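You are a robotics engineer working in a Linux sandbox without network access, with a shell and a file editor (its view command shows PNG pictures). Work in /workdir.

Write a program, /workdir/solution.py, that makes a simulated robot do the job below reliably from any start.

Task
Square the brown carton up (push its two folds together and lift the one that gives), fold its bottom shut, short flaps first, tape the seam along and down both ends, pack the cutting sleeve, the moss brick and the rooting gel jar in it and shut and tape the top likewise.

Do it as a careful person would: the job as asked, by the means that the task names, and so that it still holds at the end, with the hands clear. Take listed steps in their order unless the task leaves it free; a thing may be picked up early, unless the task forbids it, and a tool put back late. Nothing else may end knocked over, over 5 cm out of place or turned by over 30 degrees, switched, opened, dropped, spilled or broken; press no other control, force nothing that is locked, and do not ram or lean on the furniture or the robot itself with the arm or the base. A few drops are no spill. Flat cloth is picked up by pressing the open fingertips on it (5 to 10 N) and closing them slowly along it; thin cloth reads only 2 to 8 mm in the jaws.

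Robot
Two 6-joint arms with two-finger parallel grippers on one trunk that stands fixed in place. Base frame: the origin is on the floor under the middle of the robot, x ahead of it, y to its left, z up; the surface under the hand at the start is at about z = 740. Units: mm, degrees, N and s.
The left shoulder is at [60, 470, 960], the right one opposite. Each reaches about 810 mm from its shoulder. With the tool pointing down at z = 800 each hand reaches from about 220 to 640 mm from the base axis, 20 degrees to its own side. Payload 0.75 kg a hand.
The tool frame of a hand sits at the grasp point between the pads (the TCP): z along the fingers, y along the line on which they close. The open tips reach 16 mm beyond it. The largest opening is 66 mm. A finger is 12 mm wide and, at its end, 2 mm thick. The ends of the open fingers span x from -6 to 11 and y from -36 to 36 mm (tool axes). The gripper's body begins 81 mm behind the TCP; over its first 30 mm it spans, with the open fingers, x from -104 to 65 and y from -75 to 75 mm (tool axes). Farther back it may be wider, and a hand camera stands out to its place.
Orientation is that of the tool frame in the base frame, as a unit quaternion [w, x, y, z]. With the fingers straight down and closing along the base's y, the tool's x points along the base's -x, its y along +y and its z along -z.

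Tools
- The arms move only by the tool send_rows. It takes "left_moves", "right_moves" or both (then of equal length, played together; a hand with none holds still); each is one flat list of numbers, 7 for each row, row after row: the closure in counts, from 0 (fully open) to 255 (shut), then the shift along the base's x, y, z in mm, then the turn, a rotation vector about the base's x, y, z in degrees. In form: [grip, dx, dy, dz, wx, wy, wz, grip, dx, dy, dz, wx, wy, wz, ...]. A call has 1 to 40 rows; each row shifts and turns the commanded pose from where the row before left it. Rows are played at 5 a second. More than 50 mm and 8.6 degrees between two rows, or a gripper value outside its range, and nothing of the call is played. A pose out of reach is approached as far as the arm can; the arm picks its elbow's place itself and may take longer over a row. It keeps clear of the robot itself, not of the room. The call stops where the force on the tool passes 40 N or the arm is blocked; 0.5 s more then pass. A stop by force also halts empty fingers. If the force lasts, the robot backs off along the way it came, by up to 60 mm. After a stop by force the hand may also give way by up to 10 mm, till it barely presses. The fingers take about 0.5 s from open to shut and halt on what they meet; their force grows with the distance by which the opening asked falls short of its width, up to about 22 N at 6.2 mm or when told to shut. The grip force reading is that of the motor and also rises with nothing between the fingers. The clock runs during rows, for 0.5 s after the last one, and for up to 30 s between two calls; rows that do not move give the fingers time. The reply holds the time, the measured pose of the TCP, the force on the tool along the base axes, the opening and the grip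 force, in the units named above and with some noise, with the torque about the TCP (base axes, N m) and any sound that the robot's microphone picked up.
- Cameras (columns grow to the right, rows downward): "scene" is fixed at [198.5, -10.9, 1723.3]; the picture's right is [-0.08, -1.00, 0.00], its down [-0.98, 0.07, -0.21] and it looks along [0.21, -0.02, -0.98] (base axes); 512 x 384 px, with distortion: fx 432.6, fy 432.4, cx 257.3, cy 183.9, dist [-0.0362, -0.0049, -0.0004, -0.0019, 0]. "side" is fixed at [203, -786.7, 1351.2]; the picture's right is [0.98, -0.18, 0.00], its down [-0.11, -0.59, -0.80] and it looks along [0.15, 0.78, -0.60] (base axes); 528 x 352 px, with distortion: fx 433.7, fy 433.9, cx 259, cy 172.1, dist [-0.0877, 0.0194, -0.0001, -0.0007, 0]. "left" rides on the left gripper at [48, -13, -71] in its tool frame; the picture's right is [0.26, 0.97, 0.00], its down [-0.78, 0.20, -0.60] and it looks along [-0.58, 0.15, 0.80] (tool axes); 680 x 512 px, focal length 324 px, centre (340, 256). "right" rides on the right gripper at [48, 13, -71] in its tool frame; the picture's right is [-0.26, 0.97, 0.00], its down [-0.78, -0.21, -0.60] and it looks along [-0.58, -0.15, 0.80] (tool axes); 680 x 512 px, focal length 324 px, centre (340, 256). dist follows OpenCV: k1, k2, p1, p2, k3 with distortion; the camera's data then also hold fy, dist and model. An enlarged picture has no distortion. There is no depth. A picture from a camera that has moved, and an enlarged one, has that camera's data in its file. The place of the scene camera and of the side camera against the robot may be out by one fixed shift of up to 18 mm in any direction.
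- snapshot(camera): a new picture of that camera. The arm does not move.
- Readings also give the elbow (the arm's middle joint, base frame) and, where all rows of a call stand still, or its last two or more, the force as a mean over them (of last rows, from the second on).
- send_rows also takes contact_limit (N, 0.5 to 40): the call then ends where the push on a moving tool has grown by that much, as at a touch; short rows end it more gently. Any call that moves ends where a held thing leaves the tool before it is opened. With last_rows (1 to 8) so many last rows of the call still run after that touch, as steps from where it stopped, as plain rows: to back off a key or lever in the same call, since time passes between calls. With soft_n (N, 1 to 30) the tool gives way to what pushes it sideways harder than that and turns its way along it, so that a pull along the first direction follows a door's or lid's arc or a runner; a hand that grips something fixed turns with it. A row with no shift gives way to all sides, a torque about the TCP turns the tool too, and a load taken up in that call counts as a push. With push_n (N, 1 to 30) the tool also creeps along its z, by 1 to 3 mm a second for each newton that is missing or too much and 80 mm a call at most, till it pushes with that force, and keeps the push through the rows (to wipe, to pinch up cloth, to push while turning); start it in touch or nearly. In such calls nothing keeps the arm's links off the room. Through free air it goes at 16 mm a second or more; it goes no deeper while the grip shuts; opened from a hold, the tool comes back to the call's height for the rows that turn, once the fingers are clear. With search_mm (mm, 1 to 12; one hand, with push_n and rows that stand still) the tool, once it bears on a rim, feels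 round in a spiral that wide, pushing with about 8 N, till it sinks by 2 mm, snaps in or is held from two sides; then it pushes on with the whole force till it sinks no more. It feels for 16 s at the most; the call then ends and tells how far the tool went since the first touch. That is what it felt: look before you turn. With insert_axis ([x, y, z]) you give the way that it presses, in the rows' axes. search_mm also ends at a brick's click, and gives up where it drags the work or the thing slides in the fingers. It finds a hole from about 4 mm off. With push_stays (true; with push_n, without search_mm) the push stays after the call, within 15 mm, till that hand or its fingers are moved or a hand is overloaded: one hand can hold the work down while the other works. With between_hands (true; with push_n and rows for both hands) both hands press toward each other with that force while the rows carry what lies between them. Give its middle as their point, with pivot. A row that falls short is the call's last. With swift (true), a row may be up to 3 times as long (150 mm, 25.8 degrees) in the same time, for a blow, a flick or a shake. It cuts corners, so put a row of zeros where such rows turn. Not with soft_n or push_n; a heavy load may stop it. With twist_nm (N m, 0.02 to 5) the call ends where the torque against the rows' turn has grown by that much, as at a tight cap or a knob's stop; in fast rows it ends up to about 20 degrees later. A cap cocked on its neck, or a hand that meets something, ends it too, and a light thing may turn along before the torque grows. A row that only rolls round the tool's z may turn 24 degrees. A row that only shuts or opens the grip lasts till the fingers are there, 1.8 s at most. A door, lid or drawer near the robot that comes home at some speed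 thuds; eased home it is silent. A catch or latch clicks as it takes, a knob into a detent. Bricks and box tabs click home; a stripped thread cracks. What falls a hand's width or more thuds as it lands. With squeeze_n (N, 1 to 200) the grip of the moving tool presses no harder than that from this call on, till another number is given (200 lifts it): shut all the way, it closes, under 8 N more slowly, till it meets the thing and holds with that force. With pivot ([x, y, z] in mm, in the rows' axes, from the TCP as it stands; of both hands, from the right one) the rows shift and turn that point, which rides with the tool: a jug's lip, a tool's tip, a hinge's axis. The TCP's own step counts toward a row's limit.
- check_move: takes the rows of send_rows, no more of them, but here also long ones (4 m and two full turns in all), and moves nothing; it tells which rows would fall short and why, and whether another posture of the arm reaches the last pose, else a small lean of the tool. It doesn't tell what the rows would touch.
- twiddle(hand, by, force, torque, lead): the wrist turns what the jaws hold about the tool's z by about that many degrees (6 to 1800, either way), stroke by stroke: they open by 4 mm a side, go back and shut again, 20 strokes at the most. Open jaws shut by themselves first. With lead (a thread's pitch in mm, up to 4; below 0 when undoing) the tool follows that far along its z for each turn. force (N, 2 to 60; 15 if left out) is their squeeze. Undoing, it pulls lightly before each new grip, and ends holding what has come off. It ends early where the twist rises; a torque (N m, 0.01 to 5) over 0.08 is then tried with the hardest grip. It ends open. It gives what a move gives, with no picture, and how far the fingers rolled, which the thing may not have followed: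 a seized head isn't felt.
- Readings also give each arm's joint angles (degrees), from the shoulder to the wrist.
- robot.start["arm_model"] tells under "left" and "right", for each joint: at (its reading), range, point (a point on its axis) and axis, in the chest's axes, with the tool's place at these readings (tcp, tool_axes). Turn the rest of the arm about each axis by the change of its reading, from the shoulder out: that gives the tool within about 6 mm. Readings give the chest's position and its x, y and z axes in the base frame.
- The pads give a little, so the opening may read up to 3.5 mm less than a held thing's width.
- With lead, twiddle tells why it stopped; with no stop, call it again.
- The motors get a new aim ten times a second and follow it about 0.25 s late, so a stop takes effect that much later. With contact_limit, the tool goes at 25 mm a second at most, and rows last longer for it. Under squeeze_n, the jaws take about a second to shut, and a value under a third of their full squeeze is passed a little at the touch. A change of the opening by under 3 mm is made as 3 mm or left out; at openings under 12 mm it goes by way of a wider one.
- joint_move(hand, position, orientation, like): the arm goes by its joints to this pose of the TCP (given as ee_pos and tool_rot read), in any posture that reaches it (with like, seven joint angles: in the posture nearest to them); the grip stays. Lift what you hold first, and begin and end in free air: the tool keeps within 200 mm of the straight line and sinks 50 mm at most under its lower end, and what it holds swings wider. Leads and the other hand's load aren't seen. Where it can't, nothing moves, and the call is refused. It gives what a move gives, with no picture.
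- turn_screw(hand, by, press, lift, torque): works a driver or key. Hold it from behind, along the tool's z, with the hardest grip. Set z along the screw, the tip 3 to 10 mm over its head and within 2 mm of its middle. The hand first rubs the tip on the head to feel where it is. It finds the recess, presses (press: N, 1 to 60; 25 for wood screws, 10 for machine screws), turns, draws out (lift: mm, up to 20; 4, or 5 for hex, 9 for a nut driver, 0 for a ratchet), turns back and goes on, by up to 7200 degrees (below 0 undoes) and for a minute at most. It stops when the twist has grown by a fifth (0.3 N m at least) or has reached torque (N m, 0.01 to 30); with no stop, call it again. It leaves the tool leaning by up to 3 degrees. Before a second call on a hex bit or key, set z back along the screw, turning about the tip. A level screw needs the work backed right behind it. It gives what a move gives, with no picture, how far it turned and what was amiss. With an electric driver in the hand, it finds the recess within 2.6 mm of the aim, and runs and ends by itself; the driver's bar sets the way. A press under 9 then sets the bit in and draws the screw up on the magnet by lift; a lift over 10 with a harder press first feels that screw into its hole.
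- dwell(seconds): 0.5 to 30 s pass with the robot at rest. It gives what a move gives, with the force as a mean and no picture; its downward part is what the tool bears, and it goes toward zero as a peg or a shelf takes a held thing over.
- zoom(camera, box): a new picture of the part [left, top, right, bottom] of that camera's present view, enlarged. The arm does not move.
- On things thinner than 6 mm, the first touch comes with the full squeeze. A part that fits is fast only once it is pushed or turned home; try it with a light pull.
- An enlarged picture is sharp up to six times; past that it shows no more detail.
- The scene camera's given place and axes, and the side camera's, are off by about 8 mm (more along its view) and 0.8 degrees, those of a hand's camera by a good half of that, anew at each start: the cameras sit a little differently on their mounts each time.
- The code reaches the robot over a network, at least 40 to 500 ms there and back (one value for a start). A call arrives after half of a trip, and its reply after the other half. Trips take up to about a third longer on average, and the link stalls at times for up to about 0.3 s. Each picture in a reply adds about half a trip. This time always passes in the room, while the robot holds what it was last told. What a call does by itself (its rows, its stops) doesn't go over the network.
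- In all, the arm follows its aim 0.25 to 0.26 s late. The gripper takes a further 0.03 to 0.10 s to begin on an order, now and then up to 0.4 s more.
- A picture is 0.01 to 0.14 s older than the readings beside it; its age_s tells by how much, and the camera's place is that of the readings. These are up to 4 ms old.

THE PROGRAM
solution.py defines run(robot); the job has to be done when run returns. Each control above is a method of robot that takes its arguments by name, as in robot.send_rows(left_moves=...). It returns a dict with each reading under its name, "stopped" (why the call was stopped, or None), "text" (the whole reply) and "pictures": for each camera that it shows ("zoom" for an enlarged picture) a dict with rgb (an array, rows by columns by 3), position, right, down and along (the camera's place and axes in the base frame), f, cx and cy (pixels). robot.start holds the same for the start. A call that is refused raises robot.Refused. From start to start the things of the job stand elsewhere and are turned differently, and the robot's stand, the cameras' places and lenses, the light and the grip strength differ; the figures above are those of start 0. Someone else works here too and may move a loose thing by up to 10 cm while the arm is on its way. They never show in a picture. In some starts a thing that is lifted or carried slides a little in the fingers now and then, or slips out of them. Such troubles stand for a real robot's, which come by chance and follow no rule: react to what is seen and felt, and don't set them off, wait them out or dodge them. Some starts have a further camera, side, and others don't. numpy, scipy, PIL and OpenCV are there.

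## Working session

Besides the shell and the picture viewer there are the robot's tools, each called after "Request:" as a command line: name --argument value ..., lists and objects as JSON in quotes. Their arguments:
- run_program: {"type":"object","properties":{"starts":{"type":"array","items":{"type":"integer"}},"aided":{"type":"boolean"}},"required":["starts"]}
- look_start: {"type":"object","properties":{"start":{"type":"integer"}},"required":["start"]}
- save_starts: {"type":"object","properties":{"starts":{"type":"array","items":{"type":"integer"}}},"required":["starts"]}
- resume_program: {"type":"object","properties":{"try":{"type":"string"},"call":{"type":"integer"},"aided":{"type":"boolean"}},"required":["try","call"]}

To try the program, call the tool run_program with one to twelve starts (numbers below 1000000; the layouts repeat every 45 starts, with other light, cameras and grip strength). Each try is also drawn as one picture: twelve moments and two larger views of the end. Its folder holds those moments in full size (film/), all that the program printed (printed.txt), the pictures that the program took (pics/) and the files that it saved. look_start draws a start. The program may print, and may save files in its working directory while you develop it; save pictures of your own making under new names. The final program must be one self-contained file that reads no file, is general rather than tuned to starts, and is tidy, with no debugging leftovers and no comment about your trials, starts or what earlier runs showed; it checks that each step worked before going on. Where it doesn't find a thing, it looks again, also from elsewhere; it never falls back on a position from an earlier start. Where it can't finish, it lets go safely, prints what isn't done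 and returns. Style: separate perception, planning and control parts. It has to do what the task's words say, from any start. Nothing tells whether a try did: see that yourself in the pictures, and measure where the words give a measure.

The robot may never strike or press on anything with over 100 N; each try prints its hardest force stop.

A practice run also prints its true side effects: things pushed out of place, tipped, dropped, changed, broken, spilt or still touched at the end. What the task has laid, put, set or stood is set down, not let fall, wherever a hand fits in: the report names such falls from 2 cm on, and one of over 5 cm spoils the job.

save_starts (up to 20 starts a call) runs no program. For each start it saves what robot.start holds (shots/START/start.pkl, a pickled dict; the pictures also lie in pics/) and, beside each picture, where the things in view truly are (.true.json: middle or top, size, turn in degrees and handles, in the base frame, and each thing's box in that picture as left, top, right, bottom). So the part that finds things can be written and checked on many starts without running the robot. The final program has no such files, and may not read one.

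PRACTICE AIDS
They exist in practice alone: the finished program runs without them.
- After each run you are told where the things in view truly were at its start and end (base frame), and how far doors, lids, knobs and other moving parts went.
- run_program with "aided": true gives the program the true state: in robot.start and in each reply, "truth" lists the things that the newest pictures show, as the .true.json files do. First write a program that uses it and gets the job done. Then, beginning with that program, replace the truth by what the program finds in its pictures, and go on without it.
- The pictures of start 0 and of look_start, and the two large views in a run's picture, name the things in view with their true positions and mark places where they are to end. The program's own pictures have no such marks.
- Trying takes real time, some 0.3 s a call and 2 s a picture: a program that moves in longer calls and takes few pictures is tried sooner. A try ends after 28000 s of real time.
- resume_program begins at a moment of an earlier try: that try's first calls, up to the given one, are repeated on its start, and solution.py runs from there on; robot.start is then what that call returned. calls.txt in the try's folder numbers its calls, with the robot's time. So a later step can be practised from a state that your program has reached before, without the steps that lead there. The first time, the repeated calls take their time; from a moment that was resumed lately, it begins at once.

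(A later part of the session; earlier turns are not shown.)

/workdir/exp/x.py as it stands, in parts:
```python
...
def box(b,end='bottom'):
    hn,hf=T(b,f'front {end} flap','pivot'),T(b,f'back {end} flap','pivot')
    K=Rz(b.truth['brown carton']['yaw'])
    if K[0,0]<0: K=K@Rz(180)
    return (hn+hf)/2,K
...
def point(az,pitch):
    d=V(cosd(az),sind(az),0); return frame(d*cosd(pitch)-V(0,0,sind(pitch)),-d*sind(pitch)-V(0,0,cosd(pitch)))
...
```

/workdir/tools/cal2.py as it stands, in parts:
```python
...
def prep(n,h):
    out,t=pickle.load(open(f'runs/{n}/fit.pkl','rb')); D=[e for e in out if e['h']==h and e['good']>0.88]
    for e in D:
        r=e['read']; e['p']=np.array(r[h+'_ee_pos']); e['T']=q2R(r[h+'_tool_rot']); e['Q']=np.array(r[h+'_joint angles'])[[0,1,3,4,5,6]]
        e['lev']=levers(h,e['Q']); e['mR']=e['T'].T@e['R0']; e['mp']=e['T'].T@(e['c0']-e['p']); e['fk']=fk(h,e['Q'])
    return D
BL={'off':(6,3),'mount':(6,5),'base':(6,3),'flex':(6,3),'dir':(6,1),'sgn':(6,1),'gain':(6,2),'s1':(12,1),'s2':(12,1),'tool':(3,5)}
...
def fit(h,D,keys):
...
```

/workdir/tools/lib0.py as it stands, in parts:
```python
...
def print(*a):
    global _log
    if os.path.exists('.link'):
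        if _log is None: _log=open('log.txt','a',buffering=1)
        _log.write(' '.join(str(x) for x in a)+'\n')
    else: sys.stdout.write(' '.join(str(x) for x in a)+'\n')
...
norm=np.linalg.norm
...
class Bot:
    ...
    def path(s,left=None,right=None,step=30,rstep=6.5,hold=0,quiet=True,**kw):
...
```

View /workdir/start0/pics/000_scene.png

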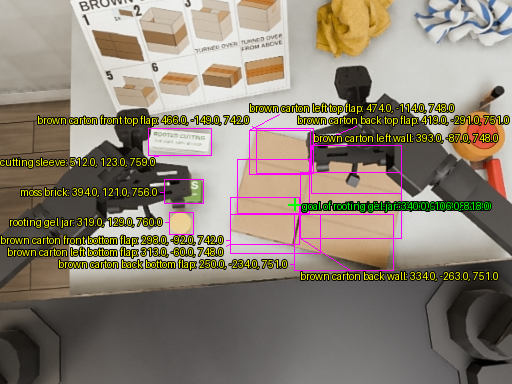

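```bash
cd /workdir; for f in cal1 cal2 cal3 cal4; do echo "--- $f"; cat tools/$f.py; done; cat tools/m.py tools/last.sh
```

```text
--- cal1
import sys; sys.path.insert(0,'/workdir/tools')
from lib0 import *
exec(open('/workdir/src/see0.py').read())
def fitcam(pic,B):
    c0,R0=pic.c,pic.R; x=np.zeros(6); pose=lambda x:(c0+x[:3],rv(x[3:])@R0)
    for r in (60,45,30,16,8,4,3,2.5):
        E=face_edges(B,pic); E=(find_rim if r>6 else find_edges)(pic,E,r); P=locate(B,E['k'],E['l'])
        if len(P)<10: return None
        f=lambda x:np.r_[((pic.project(P,pose(x))-E['uv'])*E['n']).sum(1)/max(0.4,r/8),x[:3]/40,x[3:]/8]
        s=least_squares(f,x,loss='cauchy' if r<40 else 'soft_l1'); x=s.x; pic.c,pic.R=pose(x)
    e=f(x)[:-6]*0.4; E['e']=e; C=np.linalg.inv(s.jac.T@s.jac)
    return E,x,np.sqrt(np.diag(C))
if __name__=='__main__':
    for n in sys.argv[1:]:
        d=pickle.load(open(f'runs/{n}/cal.pkl','rb')); t=[t for t in d['start']['truth'] if t['name']=='brown carton'][0]
        G=Rz(t['yaw']); B=placed(carton(2),V(*t['centre'][:2],743.5)+G@V(75,0,2.62),G); out=[]
        W={h:np.median([white_of(e['pic']['rgb']) for e in d['data'] if e['h']==h],0) for h in H}
        for i,e in enumerate(d['data']):
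            pic=Pic(e['pic'],W[e['h']]); c0,R0=pic.c,pic.R; r=fitcam(pic,B)
            if r is None: continue
            E,x,sd=r; good=np.abs(E['e'])<1
            if i%6==0: print(i,e['h'],len(good),round(good.mean(),2),np.round(E['e'][good].std(),2),x,sd)
            draw(pic,[(face_edges(B,pic)['uv'],(255,0,0)),(E['uv'][good],(0,255,0)),(E['uv'][~good],(0,0,255))],f'view/f{i:02d}.png')
            out.append(dict(h=e['h'],read=e['read'],s=e['s'],q=e['q'],E=E,c=pic.c,R=pic.R,c0=c0,R0=R0,sd=sd,good=good.mean()))
        pickle.dump((out,t),open(f'runs/{n}/fit.pkl','wb'))
--- cal2
import sys; sys.path.insert(0,'/workdir/tools')
from lib0 import *
np.set_printoptions(precision=2)
def prep(n,h):
    out,t=pickle.load(open(f'runs/{n}/fit.pkl','rb')); D=[e for e in out if e['h']==h and e['good']>0.88]
    for e in D:
        r=e['read']; e['p']=np.array(r[h+'_ee_pos']); e['T']=q2R(r[h+'_tool_rot']); e['Q']=np.array(r[h+'_joint angles'])[[0,1,3,4,5,6]]
        e['lev']=levers(h,e['Q']); e['mR']=e['T'].T@e['R0']; e['mp']=e['T'].T@(e['c0']-e['p']); e['fk']=fk(h,e['Q'])
    return D
BL={'off':(6,3),'mount':(6,5),'base':(6,3),'flex':(6,3),'dir':(6,1),'sgn':(6,1),'gain':(6,2),'s1':(12,1),'s2':(12,1),'tool':(3,5)}
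def pred(h,e,P):
    z=lambda k:P.get(k,np.zeros(BL[k][0])); Q=e['Q']; a=np.radians(Q)
    q=Q+z('off')+z('flex')*e['lev']+z('dir')*e['s']+z('sgn')*np.tanh(e['lev']/0.02)+z('gain')*(Q-V(40,15,90,0,70,0))/100+z('s1')[:6]*np.sin(a)+z('s1')[6:]*np.cos(a)+z('s2')[:6]*np.sin(2*a)+z('s2')[6:]*np.cos(2*a)
    p,R=fk(h,q)[:2]; m=z('mount'); c=p+R@(e['mp']+m[:3]); Rc=R@rv(m[3:])@e['mR']; b=z('base'); Rb=rv(b[3:])
    return SH[h]+Rb@(c-SH[h])+b[:3],Rb@Rc
def fit(h,D,keys):
    sp=lambda x:dict(zip(keys,np.split(x,np.cumsum([BL[k][0] for k in keys])[:-1]))); pr=np.concatenate([[BL[k][1]]*BL[k][0] for k in keys])
    def res(x):
        P=sp(x); o=[]
        for e in D:
            c,R=pred(h,e,P); o.append(np.r_[c-e['c'],lg(R@e['R'].T)])
        return np.array(o)
    s=least_squares(lambda x:np.r_[(res(x)*[1,1,1,6,6,6]).ravel(),x/pr],np.zeros(len(pr)),loss='soft_l1')
    return sp(s.x),res(s.x)
if __name__=='__main__':
  for n in ('060_start43','060_start5','060_start17'):
    for h in H:
        D=prep(n,h); print(n,h,len(D),'fk-vs-read',np.std([e['fk'][0]-e['p'] for e in D],0))
        for keys in (['off','mount'],['off','mount','flex'],['off','mount','flex','dir'],['off','mount','flex','sgn'],['off','mount','flex','gain'],['off','mount','flex','base']):
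            P,r=fit(h,D,keys); print('  ',keys[2:],np.sqrt((r**2).mean(0)),P[keys[-1]], P['off'] if keys[-1]=='flex' else '')
--- cal3
import sys; sys.path.insert(0,'/workdir/tools')
from cal2 import *
import cal1
from cal1 import Pic,white_of,carton,placed,face_edges,find_edges,locate,draw
for n in sys.argv[1:]:
    d=pickle.load(open(f'runs/{n}/cal.pkl','rb')); t=[t for t in d['start']['truth'] if t['name']=='brown carton'][0]
    G=Rz(t['yaw']); B=placed(carton(2),V(*t['centre'][:2],743.5)+G@V(75,0,2.62),G); out=[]; Z=[]
    for h in H:
        P,r=fit(h,prep(n,h),['off','mount','flex','base']); W=np.median([white_of(e['pic']['rgb']) for e in d['data'] if e['h']==h],0)
        for i,e in enumerate(d['data']):
            if e['h']!=h: continue
            pic=Pic(e['pic'],W); r=e['read']; e=dict(h=h,read=r,s=e['s'],q=e['q'],c0=pic.c,R0=pic.R)
            e['p']=np.array(r[h+'_ee_pos']); e['T']=q2R(r[h+'_tool_rot']); e['Q']=np.array(r[h+'_joint angles'])[[0,1,3,4,5,6]]; e['lev']=levers(h,e['Q']); e['mR']=e['T'].T@e['R0']; e['mp']=e['T'].T@(e['c0']-e['p'])
            c0,R0=pic.c,pic.R=pred(h,e,P); x=np.zeros(6); pose=lambda x:(c0+x[:3],rv(x[3:])@R0)
            for rr in (5,3,2,2):
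                E=find_edges(pic,face_edges(B,pic),rr); Q=locate(B,E['k'],E['l'])
                f=lambda x:np.r_[((pic.project(Q,pose(x))-E['uv'])*E['n']).sum(1)/max(0.4,rr/5),x[:3]/3,x[3:]/0.5]
                s=least_squares(f,x,loss='cauchy'); x=s.x; pic.c,pic.R=pose(x)
            E['e']=f(x)[:-6]*0.4; e.update(c=pic.c,R=pic.R,E=E,good=(np.abs(E['e'])<1).mean(),sd=np.sqrt(np.diag(np.linalg.inv(s.jac.T@s.jac)))); out.append(e)
            Z.append(np.c_[E['k'],E['l'],E['e']*norm(Q-pic.c,axis=1)/pic.f])
    pickle.dump((out,t),open(f'runs/{n}/fit.pkl','wb')); Z=np.vstack(Z); o=[]
    for k in np.unique(Z[:,0]):
        for a in (1,2):
            for sg in (-1,1):
                m=(Z[:,0]==k)&(Z[:,a]==sg)
                if m.sum()>150: o.append(f'{int(k)}{"xy"[a-1]}{"+-"[sg<0]}:{np.median(Z[m,4]):.2f}')
    print(*o)
--- cal4
import sys; sys.path.insert(0,'/workdir/tools')
from cal2 import *
from cal1 import Pic,white_of
ims=[];mos=[]
for n in ('060_start43','060_start5','060_start17'):
    d=pickle.load(open(f'runs/{n}/cal.pkl','rb')); X,Y=np.meshgrid(np.arange(900,100,-2.),np.arange(600,-850,-2.),indexing='ij'); G=np.dstack([X,Y,X*0+740]); S=[]
    for h in H:
        D=prep(n,h); P,r=fit(h,D,['off','mount','flex','base']); print(n,h,P); e=D[0]
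        pics=[x['pic'] for x in d['data'] if x['h']==h]; W=np.median([white_of(p['rgb']) for p in pics],0)
        pic=Pic(pics[0],W); mx=np.percentile([p['rgb'] for p in pics],85,axis=0).astype(np.uint8)
        pic.c,pic.R=e['mp']+P['mount'][:3],rv(P['mount'][3:])@e['mR']; im=cv2.resize(mx[120:300,190:490,::-1],None,fx=2,fy=2,interpolation=cv2.INTER_CUBIC)
        for x in (-6,6):
            for y in (-33,33):
                u=(pic.project(V(x,y,16))-[190,120])*2+0.5; cv2.circle(im,(int(u[0]),int(u[1])),2,(0,0,255),-1)
        ims.append(im); fing=cv2.dilate((mx.max(2)<95).astype(np.uint8),np.ones((9,9)))
        for e,p in zip(pickle.load(open(f'runs/{n}/fit.pkl','rb'))[0][34*H.index(h):],pics):
            pic=Pic(p,W); pic.c,pic.R=pred(h,e,P); uv=pic.project(G); L=pic.log(pic.at(uv)); dd=G-pic.c
            ok=pic.inside(uv)&(cv2.remap(fing,*np.float32(uv).transpose(2,0,1),cv2.INTER_NEAREST)==0)&(dd@pic.R[:,2]>30)&(-dd[...,2]/norm(dd,axis=2)>0.5)
            L[~ok]=np.nan; S.append(L.astype(np.float16)[::2,::2])
    m=np.nan_to_num(np.exp(np.nanmedian(np.array(S,np.float32),0)))*190; mos.append(cv2.resize(np.clip(m,0,255).astype(np.uint8)[:,:,::-1],(600,331)))
cv2.imwrite('view/a.png',np.vstack([np.hstack(ims[0::2]),np.hstack(ims[1::2]),np.hstack(mos)]))
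#!/usr/bin/env python3
# montage: m.py out cols scale [-r] files...
import sys,cv2,numpy as np,os
out,cols,sc=sys.argv[1],int(sys.argv[2]),float(sys.argv[3]); fs=sys.argv[4:]
ims=[]
for f in fs:
    rot=f.endswith(':r'); f=f[:-2] if rot else f
    im=cv2.imread(f)
    if rot: im=im[::-1,::-1].copy()
    im=cv2.resize(im,None,fx=sc,fy=sc,interpolation=cv2.INTER_AREA if sc<1 else cv2.INTER_CUBIC)
    cv2.putText(im,os.path.basename(f)[:-4],(3,14),0,0.5,(0,0,255),1)
    ims.append(im)
h=max(i.shape[0] for i in ims);w=max(i.shape[1] for i in ims)
rows=(len(ims)+cols-1)//cols
M=np.zeros((rows*h,cols*w,3),np.uint8)
for k,i in enumerate(ims):
    M[k//cols*h:k//cols*h+i.shape[0],k%cols*w:k%cols*w+i.shape[1]]=i
cv2.imwrite(out,M)
#!/bin/bash
# last.sh [cols] [scale] : log and montage of the newest run
cd /workdir; R=$(ls -d runs/* | sort -V | tail -1); echo $R; cat $R/log.txt 2>/dev/null; grep -A12 Traceback $R/printed.txt
F=$(ls $R/pics/*.png | grep -v /000_ | tail -n ${3:-99}); [ -n "$F" ] && tools/m.py view/a.png ${1:-3} ${2:-0.7} $F
```

```bash
cd /workdir; python - <<'P'
import json,pickle
d=json.load(open('shots/43/pics/000_scene.true.json')) if __import__('os').path.exists('shots/43/pics/000_scene.true.json') else None
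import glob
print(glob.glob('shots/43/pics/*'))
f=glob.glob('shots/43/pics/*scene*.true.json')[0]
d=json.load(open(f))
for t in d['things']: print({k:v for k,v in t.items() if k not in('box',)})
st=pickle.load(open('shots/43/start.pkl','rb'))
print(st.keys()); print(st['arm_model']['left'])
P
ls runs | tail -8; ls runs/060_start43 | head -20
```

```text
['shots/43/pics/000_scene.png', 'shots/43/pics/000_left.json', 'shots/43/pics/000_left.png', 'shots/43/pics/000_side.true.json', 'shots/43/pics/000_scene.json', 'shots/43/pics/000_scene.true.json', 'shots/43/pics/000_right.true.json', 'shots/43/pics/000_right.png', 'shots/43/pics/000_left.true.json', 'shots/43/pics/000_side.json', 'shots/43/pics/000_right.json', 'shots/43/pics/000_side.png']
{'name': 'brown carton', 'centre': [430.0, -145.0, 742.0], 'size': [220.0, 101.0, 4.0], 'yaw': -90.0, 'tilt': 0, 'foot_top_z': [740.0, 743.0]}
{'name': 'cutting sleeve', 'centre': [560.0, 120.0, 759.0], 'size': [140.0, 42.0, 38.0], 'yaw': -90.0, 'tilt': 0, 'foot_top_z': [740.0, 778.0]}
{'name': 'brown carton inside', 'top': [385.0, -145.0, 818.0], 'size': [208.0, 138.0], 'yaw': -90.0}
{'name': 'moss brick', 'centre': [460.0, 120.0, 756.0], 'size': [85.0, 52.0, 32.0], 'yaw': -90.0, 'tilt': 0, 'foot_top_z': [740.0, 772.0]}
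{'name': 'rooting gel jar', 'centre': [360.0, 120.0, 760.0], 'size': [48.0, 48.0, 40.0], 'yaw': -90.0, 'tilt': 0, 'foot_top_z': [740.0, 780.0]}
{'name': 'brown carton front bottom flap', 'centre': [341.0, -145.0, 742.0], 'handles': [[311.0, -109.0, 742.0]], 'moves': 'turns', 'axis': [0.0, 1.0, 0.0], 'pivot': [379.0, -145.0, 742.0], 'now': 0.0, 'shut_open': [90.0, 0.0]}
{'name': 'brown carton left bottom flap', 'centre': [345.0, -110.0, 748.0], 'handles': [[315.0, -134.0, 749.0]], 'moves': 'turns', 'axis': [0.0, -1.0, 0.03], 'pivot': [383.0, -110.0, 748.0], 'now': 0.0, 'shut_open': [90.0, 0.0]}
{'name': 'brown carton back bottom flap', 'centre': [341.0, -295.0, 751.0], 'handles': [[311.0, -331.0, 751.0]], 'moves': 'turns', 'axis': [0.0, -1.0, 0.0], 'pivot': [379.0, -295.0, 751.0], 'now': 0.0, 'shut_open': [90.0, 0.0]}
{'name': 'brown carton left wall', 'centre': [430.0, -110.0, 748.0], 'moves': 'turns', 'axis': [-1.0, 0.0, 0.0], 'pivot': [430.0, -185.0, 749.0], 'now': 2.0, 'shut_open': [90.0, 0.0]}
{'name': 'brown carton back wall', 'centre': [430.0, -295.0, 751.0], 'moves': 'turns', 'axis': [-1.0, 0.0, 0.0], 'pivot': [430.0, -405.0, 749.0], 'now': 178.0, 'shut_open': [90.0, 0.0]}
{'name': 'brown carton front top flap', 'centre': [519.0, -145.0, 742.0], 'handles': [[549.0, -145.0, 742.0]], 'moves': 'turns', 'axis': [0.0, -1.0, 0.0], 'pivot': [481.0, -145.0, 742.0], 'now': 0.0, 'shut_open': [90.0, 0.0]}
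{'name': 'brown carton left top flap', 'centre': [515.0, -110.0, 748.0], 'handles': [[545.0, -110.0, 748.0]], 'moves': 'turns', 'axis': [0.0, 1.0, -0.03], 'pivot': [477.0, -110.0, 748.0], 'now': 0.0, 'shut_open': [90.0, 0.0]}
{'name': 'brown carton back top flap', 'centre': [519.0, -295.0, 751.0], 'handles': [[549.0, -295.0, 751.0]], 'moves': 'turns', 'axis': [0.0, 1.0, 0.0], 'pivot': [481.0, -295.0, 751.0], 'now': 0.0, 'shut_open': [90.0, 0.0]}
{'name': 'red tape gun', 'centre': [470.0, -560.0, 769.0], 'size': [307.0, 125.0, 58.0], 'yaw': 0.0, 'tilt': 0, 'foot_top_z': [740.0, 798.0], 'handles': [[376.0, -577.0, 769.0]]}
dict_keys(['stopped', 'text', 'time_s', 'left_ee_pos', 'left_tool_rot', 'left_wrist_force', 'left_ft_torque', 'left_gripper_width', 'left_grip_force', 'left_joint angles', 'left_elbow', 'right_ee_pos', 'right_tool_rot', 'right_wrist_force', 'right_ft_torque', 'right_gripper_width', 'right_grip_force', 'right_joint angles', 'right_elbow', 'chest position', 'chest axes', 'pictures', 'arm_model'])
{'at': [53.44, 24.39, 0.0, 67.09, 0.0, 89.37, 53.33], 'range': [[-175.0, 175.0], [-104.0, 70.0], [0.0, 0.0], [2.0, 178.0], [-175.0, 175.0], [-105.0, 126.0], [-175.0, 175.0]], 'point': [[60.0, 470.0, -48.0], [60.0, 470.0, 0.0], [60.0, 470.0, 0.0], [166.1, 326.9, 248.6], [285.2, 166.3, 243.4], [344.7, 86.0, 240.8], [343.8, 87.3, 136.1]], 'axis': [[0.0, 0.0, -1.0], [0.8032, 0.5956, 0.0], [0.0, 0.0, 0.0], [0.8032, 0.5956, 0.0], [-0.5954, 0.803, 0.026], [0.8032, 0.5956, 0.0], [0.009, -0.0121, 0.9999]], 'slides': [False, False, False, False, False, False, False], 'tcp': [343.0, 88.4, 41.1], 'tool_axes': [[-1.0, 0.0012, 0.0082], [0.0013, 0.9999, 0.0121], [-0.0082, 0.0121, -0.9999]]}
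055_start43
056_start43
057_start43
058_start0
059_start43
060_start17
060_start43
060_start5
cal.pkl
calls.txt
film
film.png
fit.pkl
pics
printed.txt
solution.py
```

```bash
cd /workdir; mkdir -p old prog dev; cp -r src old/; cat > prog/00_head.py <<'E'
"""Square a flat carton up, shut and tape its bottom, pack three goods in it, shut and tape its top.

Parts: geometry, models (arms and things), perception, planning, control, and the job itself.
Units are mm, degrees and N, in the robot's base frame unless a name says otherwise.
"""
import itertools
import re
from collections import namedtuple

import cv2
import numpy as np
from numpy.linalg import norm
from scipy.spatial.transform import Rotation

HANDS = ("left", "right")
SIDE = {"left": 1, "right": -1}
OTHER = {"left": "right", "right": "left"}
OPEN, SHUT = 0, 255
JAW = 66.0
TIP = 16.0
TABLE = 740.0


class Setback(Exception):
    """A step did not go as planned; it may be tried again."""


class Unreachable(Setback):
    """The arm cannot take a pose, or finds no free way to it."""


class Stopped(Setback):
    """The robot ended a move early."""


class GiveUp(Exception):
    """The job cannot be finished."""


E
cat > prog/10_geometry.py <<'E'
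# ======================================================================================
# Geometry
# ======================================================================================

def vec(*values):
    return np.array(values, float)


def unit(v):
    v = np.asarray(v, float)
    return v / (norm(v, axis=-1, keepdims=True) + 1e-12)


def sind(angle):
    return np.sin(np.radians(angle))


def cosd(angle):
    return np.cos(np.radians(angle))


def atand(y, x):
    return np.degrees(np.arctan2(y, x))


def wrap(angle, period=360.0):
    return (angle + period / 2) % period - period / 2


def heading(azimuth, elevation=0.0):
    return vec(cosd(azimuth) * cosd(elevation), sind(azimuth) * cosd(elevation), sind(elevation))


def about_axis(axis, angle):
    i, j = (axis + 1) % 3, (axis + 2) % 3
    R = np.zeros(np.shape(angle) + (3, 3))
    R[..., axis, axis] = 1
    R[..., i, i] = R[..., j, j] = cosd(angle)
    R[..., j, i] = sind(angle)
    R[..., i, j] = -R[..., j, i]
    return R


def Rx(angle):
    return about_axis(0, angle)


def Ry(angle):
    return about_axis(1, angle)


def Rz(angle):
    return about_axis(2, angle)


def rotation(vector):
    return cv2.Rodrigues(np.radians(np.asarray(vector, float)))[0]


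def rotation_vector(R):
    return Rotation.from_matrix(R).as_rotvec(degrees=True)


def frame(z, x):
    """The axes whose z is `z` and whose x is nearest to `x`."""
    z = unit(z)
    x = unit(np.asarray(x, float) - z * np.dot(x, z))
    return np.c_[x, np.cross(z, x), z]


def up(height):
    return vec(0, 0, height)


DOWN = frame([0, 0, -1], [-1, 0, 0])
CUBE = np.array(list(itertools.product((-1.0, 1.0), repeat=3)))


class Boxes:
    """A set of oriented boxes, each given by its centre, axes and half sizes."""

    def __init__(self, parts=()):
        parts = list(parts)
        self.centre = np.array([p[0] for p in parts], float).reshape(-1, 3)
        self.axes = np.array([p[1] for p in parts], float).reshape(-1, 3, 3)
        self.half = np.array([p[2] for p in parts], float).reshape(-1, 3)

    def __iter__(self):
        return zip(self.centre, self.axes, self.half)

    def __add__(self, other):
        return Boxes([*self, *other])

    def placed(self, position, R):
        return Boxes(zip(self.centre @ R.T + position, R @ self.axes, self.half))

    def points(self, index, local):
        """Points given by box number and coordinates that run from -1 to 1."""
        return self.centre[index] + np.einsum("nij,nj->ni", self.axes[index], local * self.half[index])

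    def corners(self):
        return self.centre[:, None] + (CUBE * self.half[:, None]) @ self.axes.transpose(0, 2, 1)

    def distance(self, points):
        """Signed distance of each point from the nearest box."""
        flat = points.reshape(-1, 3)
        excess = np.abs((flat - self.centre[:, None]) @ self.axes) - self.half[:, None]
        each = norm(np.maximum(excess, 0), axis=2) + np.minimum(excess.max(2), 0)
        return each.min(0, initial=np.inf).reshape(points.shape[:-1])

    def hits(self, eye, points):
        """Where the ray from `eye` through each point first meets a box; 1 is at the point."""
        origin = (eye - self.centre)[:, None] @ self.axes
        way = (points - eye) @ self.axes
        way[np.abs(way) < 1e-9] = 1e-9
        a, b = (-self.half[:, None] - origin) / way, (self.half[:, None] - origin) / way
        near, far = np.minimum(a, b).max(2), np.maximum(a, b).min(2)
        return np.where((near < far) & (far > 0), near, np.inf).min(0, initial=np.inf)


def block(low, high):
    """One box between two corners, square to the axes."""
    low, high = vec(*low), vec(*high)
    return Boxes([((low + high) / 2, np.eye(3), (high - low) / 2)])


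def robust_fit(residuals, x, prior, spread, rounds=3):
    """Gauss-Newton with Cauchy weights; `residuals` are in units of their own noise."""
    x = x.copy()
    for _ in range(rounds):
        r = residuals(x)
        J = np.array([(residuals(x + 0.01 * step) - r) * 100 for step in np.diag(spread)]).T
        shift = np.zeros(len(x))
        for _ in range(4):
            weighted = J.T / (1 + (r + J @ shift) ** 2)
            shift = np.linalg.solve(weighted @ J + np.eye(len(x)), -weighted @ r - (x - prior) / spread)
        x += shift * spread
    return x


def climb(score, x, steps, halvings=4):
    """Pattern search for a local maximum; gives the best point and its score."""
    x, steps, best = np.array(x, float), np.array(steps, float), score(x)
    for _ in range(halvings):
        for _ in range(25):
            before = best
            for step in np.diag(steps)[steps > 0]:
                for trial in (x + step, x - step):
                    value = score(trial)
                    if value > best:
                        x, best = trial, value
                        break
            if best == before:
                break
        steps /= 2
    return x, best


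E
cat > prog/20_arm.py <<'E'
# ======================================================================================
# Models: the arms
# ======================================================================================

class Arm:
    """Kinematics of one arm. Joint angles are always those that the motors read.

    `errors` holds what lies between the readings and the truth: joint offsets, the camera's
    mount, the arm's base, and each joint's give under the arm's weight.
    """

    UPPER, CRANK, FORE, HAND = np.hypot(300, 60), atand(60, 300), 300.0, 199.8
    LOW = vec(-170, -100, 24, -172, 14, -172)
    HIGH = vec(170, 66, 172, 172, 123, 172)
    ERROR_SPREAD = np.r_[0.7, 0.7, 1.0, 2.5, 2.5, 2.5, 4, 4, 4, 0.5, 0.5, 0.5,
                         4, 4, 8, 0.4, 0.4, 0.4, 0.01, 0.6, 0.6, 1.0, 1.0, 0.01]

    def __init__(self, hand, start):
        self.hand, self.mirror = hand, -SIDE[hand]
        self.shoulder = vec(*start["chest position"]) + start["arm_model"][hand]["point"][1]
        self.errors = np.zeros(24)
        picture = start["pictures"][hand]
        p, R = self.nominal(self.reading(start))
        self.eye = (picture["position"] - p) @ R
        self.eye_axes = R.T @ frame(picture["along"], picture["right"])

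    def reading(self, reply):
        return np.delete(vec(*reply[self.hand + "_joint angles"]), 2)

    def links(self, q):
        """Elbow, wrist, and the axes of base, forearm and tool of the ideal arm."""
        base = Rz(self.mirror * q[..., 0])
        elbow = self.shoulder + (base @ Ry(q[..., 1] + self.CRANK))[..., 2] * self.UPPER
        fore = base @ Ry(q[..., 1] + q[..., 2]) @ Rz(self.mirror * q[..., 3])
        tool = fore @ Ry(q[..., 4]) @ Rz(self.mirror * q[..., 5])
        return elbow, elbow + fore[..., 2] * self.FORE, base, fore, tool

    def nominal(self, q):
        _, wrist, _, _, tool = self.links(q)
        return wrist + tool[..., 2] * self.HAND, tool

    def solve(self, p, R):
        """Joint angles of the ideal arm for a tool pose, elbow up and wrist bent forward."""
        w = p - R[:, 2] * self.HAND - self.shoulder
        cosine = (w @ w - self.UPPER ** 2 - self.FORE ** 2) / (2 * self.UPPER * self.FORE)
        if abs(cosine) > 1:
            raise Unreachable(f"the {self.hand} arm does not reach {p.round()}")
        bend = np.degrees(np.arccos(cosine))
        rise = atand(norm(w[:2]), w[2]) - atand(self.FORE * sind(bend), self.UPPER + self.FORE * cosine)
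        swing = atand(w[1], w[0])
        M = (Rz(swing) @ Ry(rise + bend)).T @ R
        return vec(self.mirror * swing, rise - self.CRANK, bend + self.CRANK,
                   self.mirror * atand(M[1, 2], M[0, 2]), atand(norm(M[:2, 2]), M[2, 2]),
                   self.mirror * atand(M[2, 1], -M[2, 0]))

    def levers(self, q):
        """The share of the arm's weight that each joint bears."""
        elbow, wrist, base, fore, tool = self.links(q)
        hand = wrist + tool[..., 2] * 100

        def lever(axis, reach):
            return (axis[..., 1] * reach[..., 0] - axis[..., 0] * reach[..., 1]) / 400

        none = np.zeros(q.shape[:-1])
        return np.stack([none, lever(base[..., 1], 0.4 * elbow + 0.6 * hand - self.shoulder),
                         lever(base[..., 1], 0.7 * (hand - elbow)),
                         lever(fore[..., 2] * self.mirror, hand - wrist),
                         lever(fore[..., 1], hand - wrist), none], axis=-1)

    def pose(self, q, errors=None):
        """Where the tool truly is at these readings."""
        e = self.errors if errors is None else errors
        p, R = self.nominal(q + e[:6] + e[18:] * self.levers(q))
        tilt = rotation(e[15:18])
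        return (p - self.shoulder) @ tilt.T + self.shoulder + e[12:15], tilt @ R

    def mount(self, errors=None):
        e = self.errors if errors is None else errors
        return self.eye + e[6:9], rotation(e[9:12]) @ self.eye_axes

    def camera(self, q, errors=None):
        (p, R), (eye, axes) = self.pose(q, errors), self.mount(errors)
        return p + R @ eye, R @ axes

    def joints(self, p, R):
        """The readings at which the tool truly has this pose."""
        e = self.errors
        tilt = rotation(e[15:18])
        q = self.solve((p - self.shoulder - e[12:15]) @ tilt + self.shoulder, tilt.T @ R)
        q = q - e[:6] - e[18:] * self.levers(q - e[:6])
        if (q < self.LOW).any() or (q > self.HIGH).any():
            raise Unreachable(f"the {self.hand} arm's joints do not allow {p.round()}")
        return q

    def balls(self, q, opening):
        """Spheres that cover the arm in each posture of `q`: their centres and radii."""
        jaw = opening / 2
        hand = [(0, s * (jaw + out), z, r) for s in (-1, 1)
                for out, z, r in ((1, 10, 6), (3, -3, 8), (5, -19, 10), (7, -39, 13), (9, -63, 16))]
        hand += [(8, y, -96, 23) for y in (-56, -28, 0, 28, 56)]
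        hand += [(0, 0, -130, 32), (0, 0, -165, 32), (0, 0, -200, 38), (-40, 0, -128, 20),
                 (-66, 0, -116, 26), (-86, 0, -128, 27), (*self.eye[:2] + [4, 0], -86, 18), (35, 0, -110, 18)]
        hand = np.array(hand)
        p, R = self.pose(q)
        elbow = self.links(q + self.errors[:6])[0]
        wrist = p - R[:, :, 2] * self.HAND
        share = np.linspace(0, 0.86, 7)[:, None]
        centres = [p[:, None] + hand[:, :3] @ R.transpose(0, 2, 1),
                   elbow[:, None] + share * (wrist - elbow)[:, None],
                   elbow[:, None] + share[1:5] * (self.shoulder - elbow)[:, None]]
        return np.concatenate(centres, axis=1), np.r_[hand[:, 3], 50, [38] * 6, [45] * 4]


E
python - <<'P'
import pickle,numpy as np
Z=[]
for i in range(48):
    st=pickle.load(open(f'/workdir/shots/{i}/start.pkl','rb'))
    Z.append(np.r_[st['chest position'],st['arm_model']['left']['point'][1],st['left_ee_pos'],st['right_ee_pos'],st['left_gripper_width'],st['right_gripper_width'],len(st['pictures'])])
Z=np.array(Z); np.set_printoptions(precision=1,suppress=True,linewidth=200); print(Z.min(0)); print(Z.max(0))
print({k:(v if k!='rgb' else v.shape) for k,v in st['pictures']['left'].items()}); print(st['left_joint angles'],st['left_tool_rot'])
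P
cd /workdir; python - <<'P'
import sys; sys.path.insert(0,'/workdir/tools')
from cal2 import *
import cal2
cal2.BL['mount']=(6,2)
for n in ('060_start43','060_start5','060_start17'):
    for h in H:
        P,r=fit(h,prep(n,h),['off','mount','base','flex']); print(h,*P.values())
P
```

```text
[  -0.2   -0.3  959.7   60.   470.     0.   266.3  -16.8  968.3  277.2 -470.6  969.    65.9   65.9    4. ]
[   0.1    0.2  960.2   60.   470.     0.   445.3  347.3 1069.4  499.9  -55.  1077.8   66.1   66.1    4. ]
{'position': array([ 314.8,  197.2, 1111.6]), 'right': array([-0.3,  1. ,  0. ]), 'down': array([0.8, 0.2, 0.6]), 'along': array([ 0.6,  0.2, -0.8]), 'f': 324.0, 'cx': 340.0, 'cy': 256.0, 'age_s': 0.115, 'rgb': (512, 680, 3)}
[40.7, 8.1, 0.0, 83.6, 0.1, 89.1, 40.6] [-0.005, 0.0, 1.0, 0.003]
left [-0.2   0.62 -0.43  1.72 -0.44  2.48] [ 1.28 -0.08 -0.58  0.46 -0.29 -1.25] [-3.76  1.24 -1.54 -0.26 -0.4   0.2 ] [-0.   -0.02 -0.25 -0.09 -0.69  0.  ]
right [ 0.02  0.01  0.36 -0.3   1.12  1.82] [ 5.84  1.11 -0.4  -0.3  -0.46  0.24] [ 4.28  0.47  0.15  0.14 -0.2   0.02] [-0.   -0.    0.02  1.   -0.22  0.  ]
left [-0.1   0.27  0.34  1.02  1.87  0.42] [-0.95 -1.13  3.09  0.48 -0.2   0.97] [ 8.07  1.14 -0.56 -0.36 -0.41  0.1 ] [ 0.    0.06 -0.22  0.25 -0.36  0.  ]
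right [-0.55  0.03  0.25  3.35  0.16 -0.3 ] [ 2.09  3.   -1.07  0.05  0.11 -1.36] [-0.56 -3.12 -1.91  0.25 -0.28 -0.55] [ 0.    0.02 -0.65 -0.51  0.37  0.  ]
left [ 0.31  0.13 -0.34 -2.62  2.27  0.92] [-1.04 -1.3   1.38  0.32 -0.05  0.66] [ 4.14 -3.58 -0.39  0.1   0.08 -0.31] [ 0.   -0.07  0.05  0.2   0.18  0.  ]
right [-0.13 -0.25 -0.15  1.21 -1.04  0.23] [-2.84  2.3   3.63 -0.1   0.14 -2.22] [-3.79 -1.62 -0.57  0.37  0.26 -0.13] [0.   0.07 0.09 0.57 0.47 0.  ]
```

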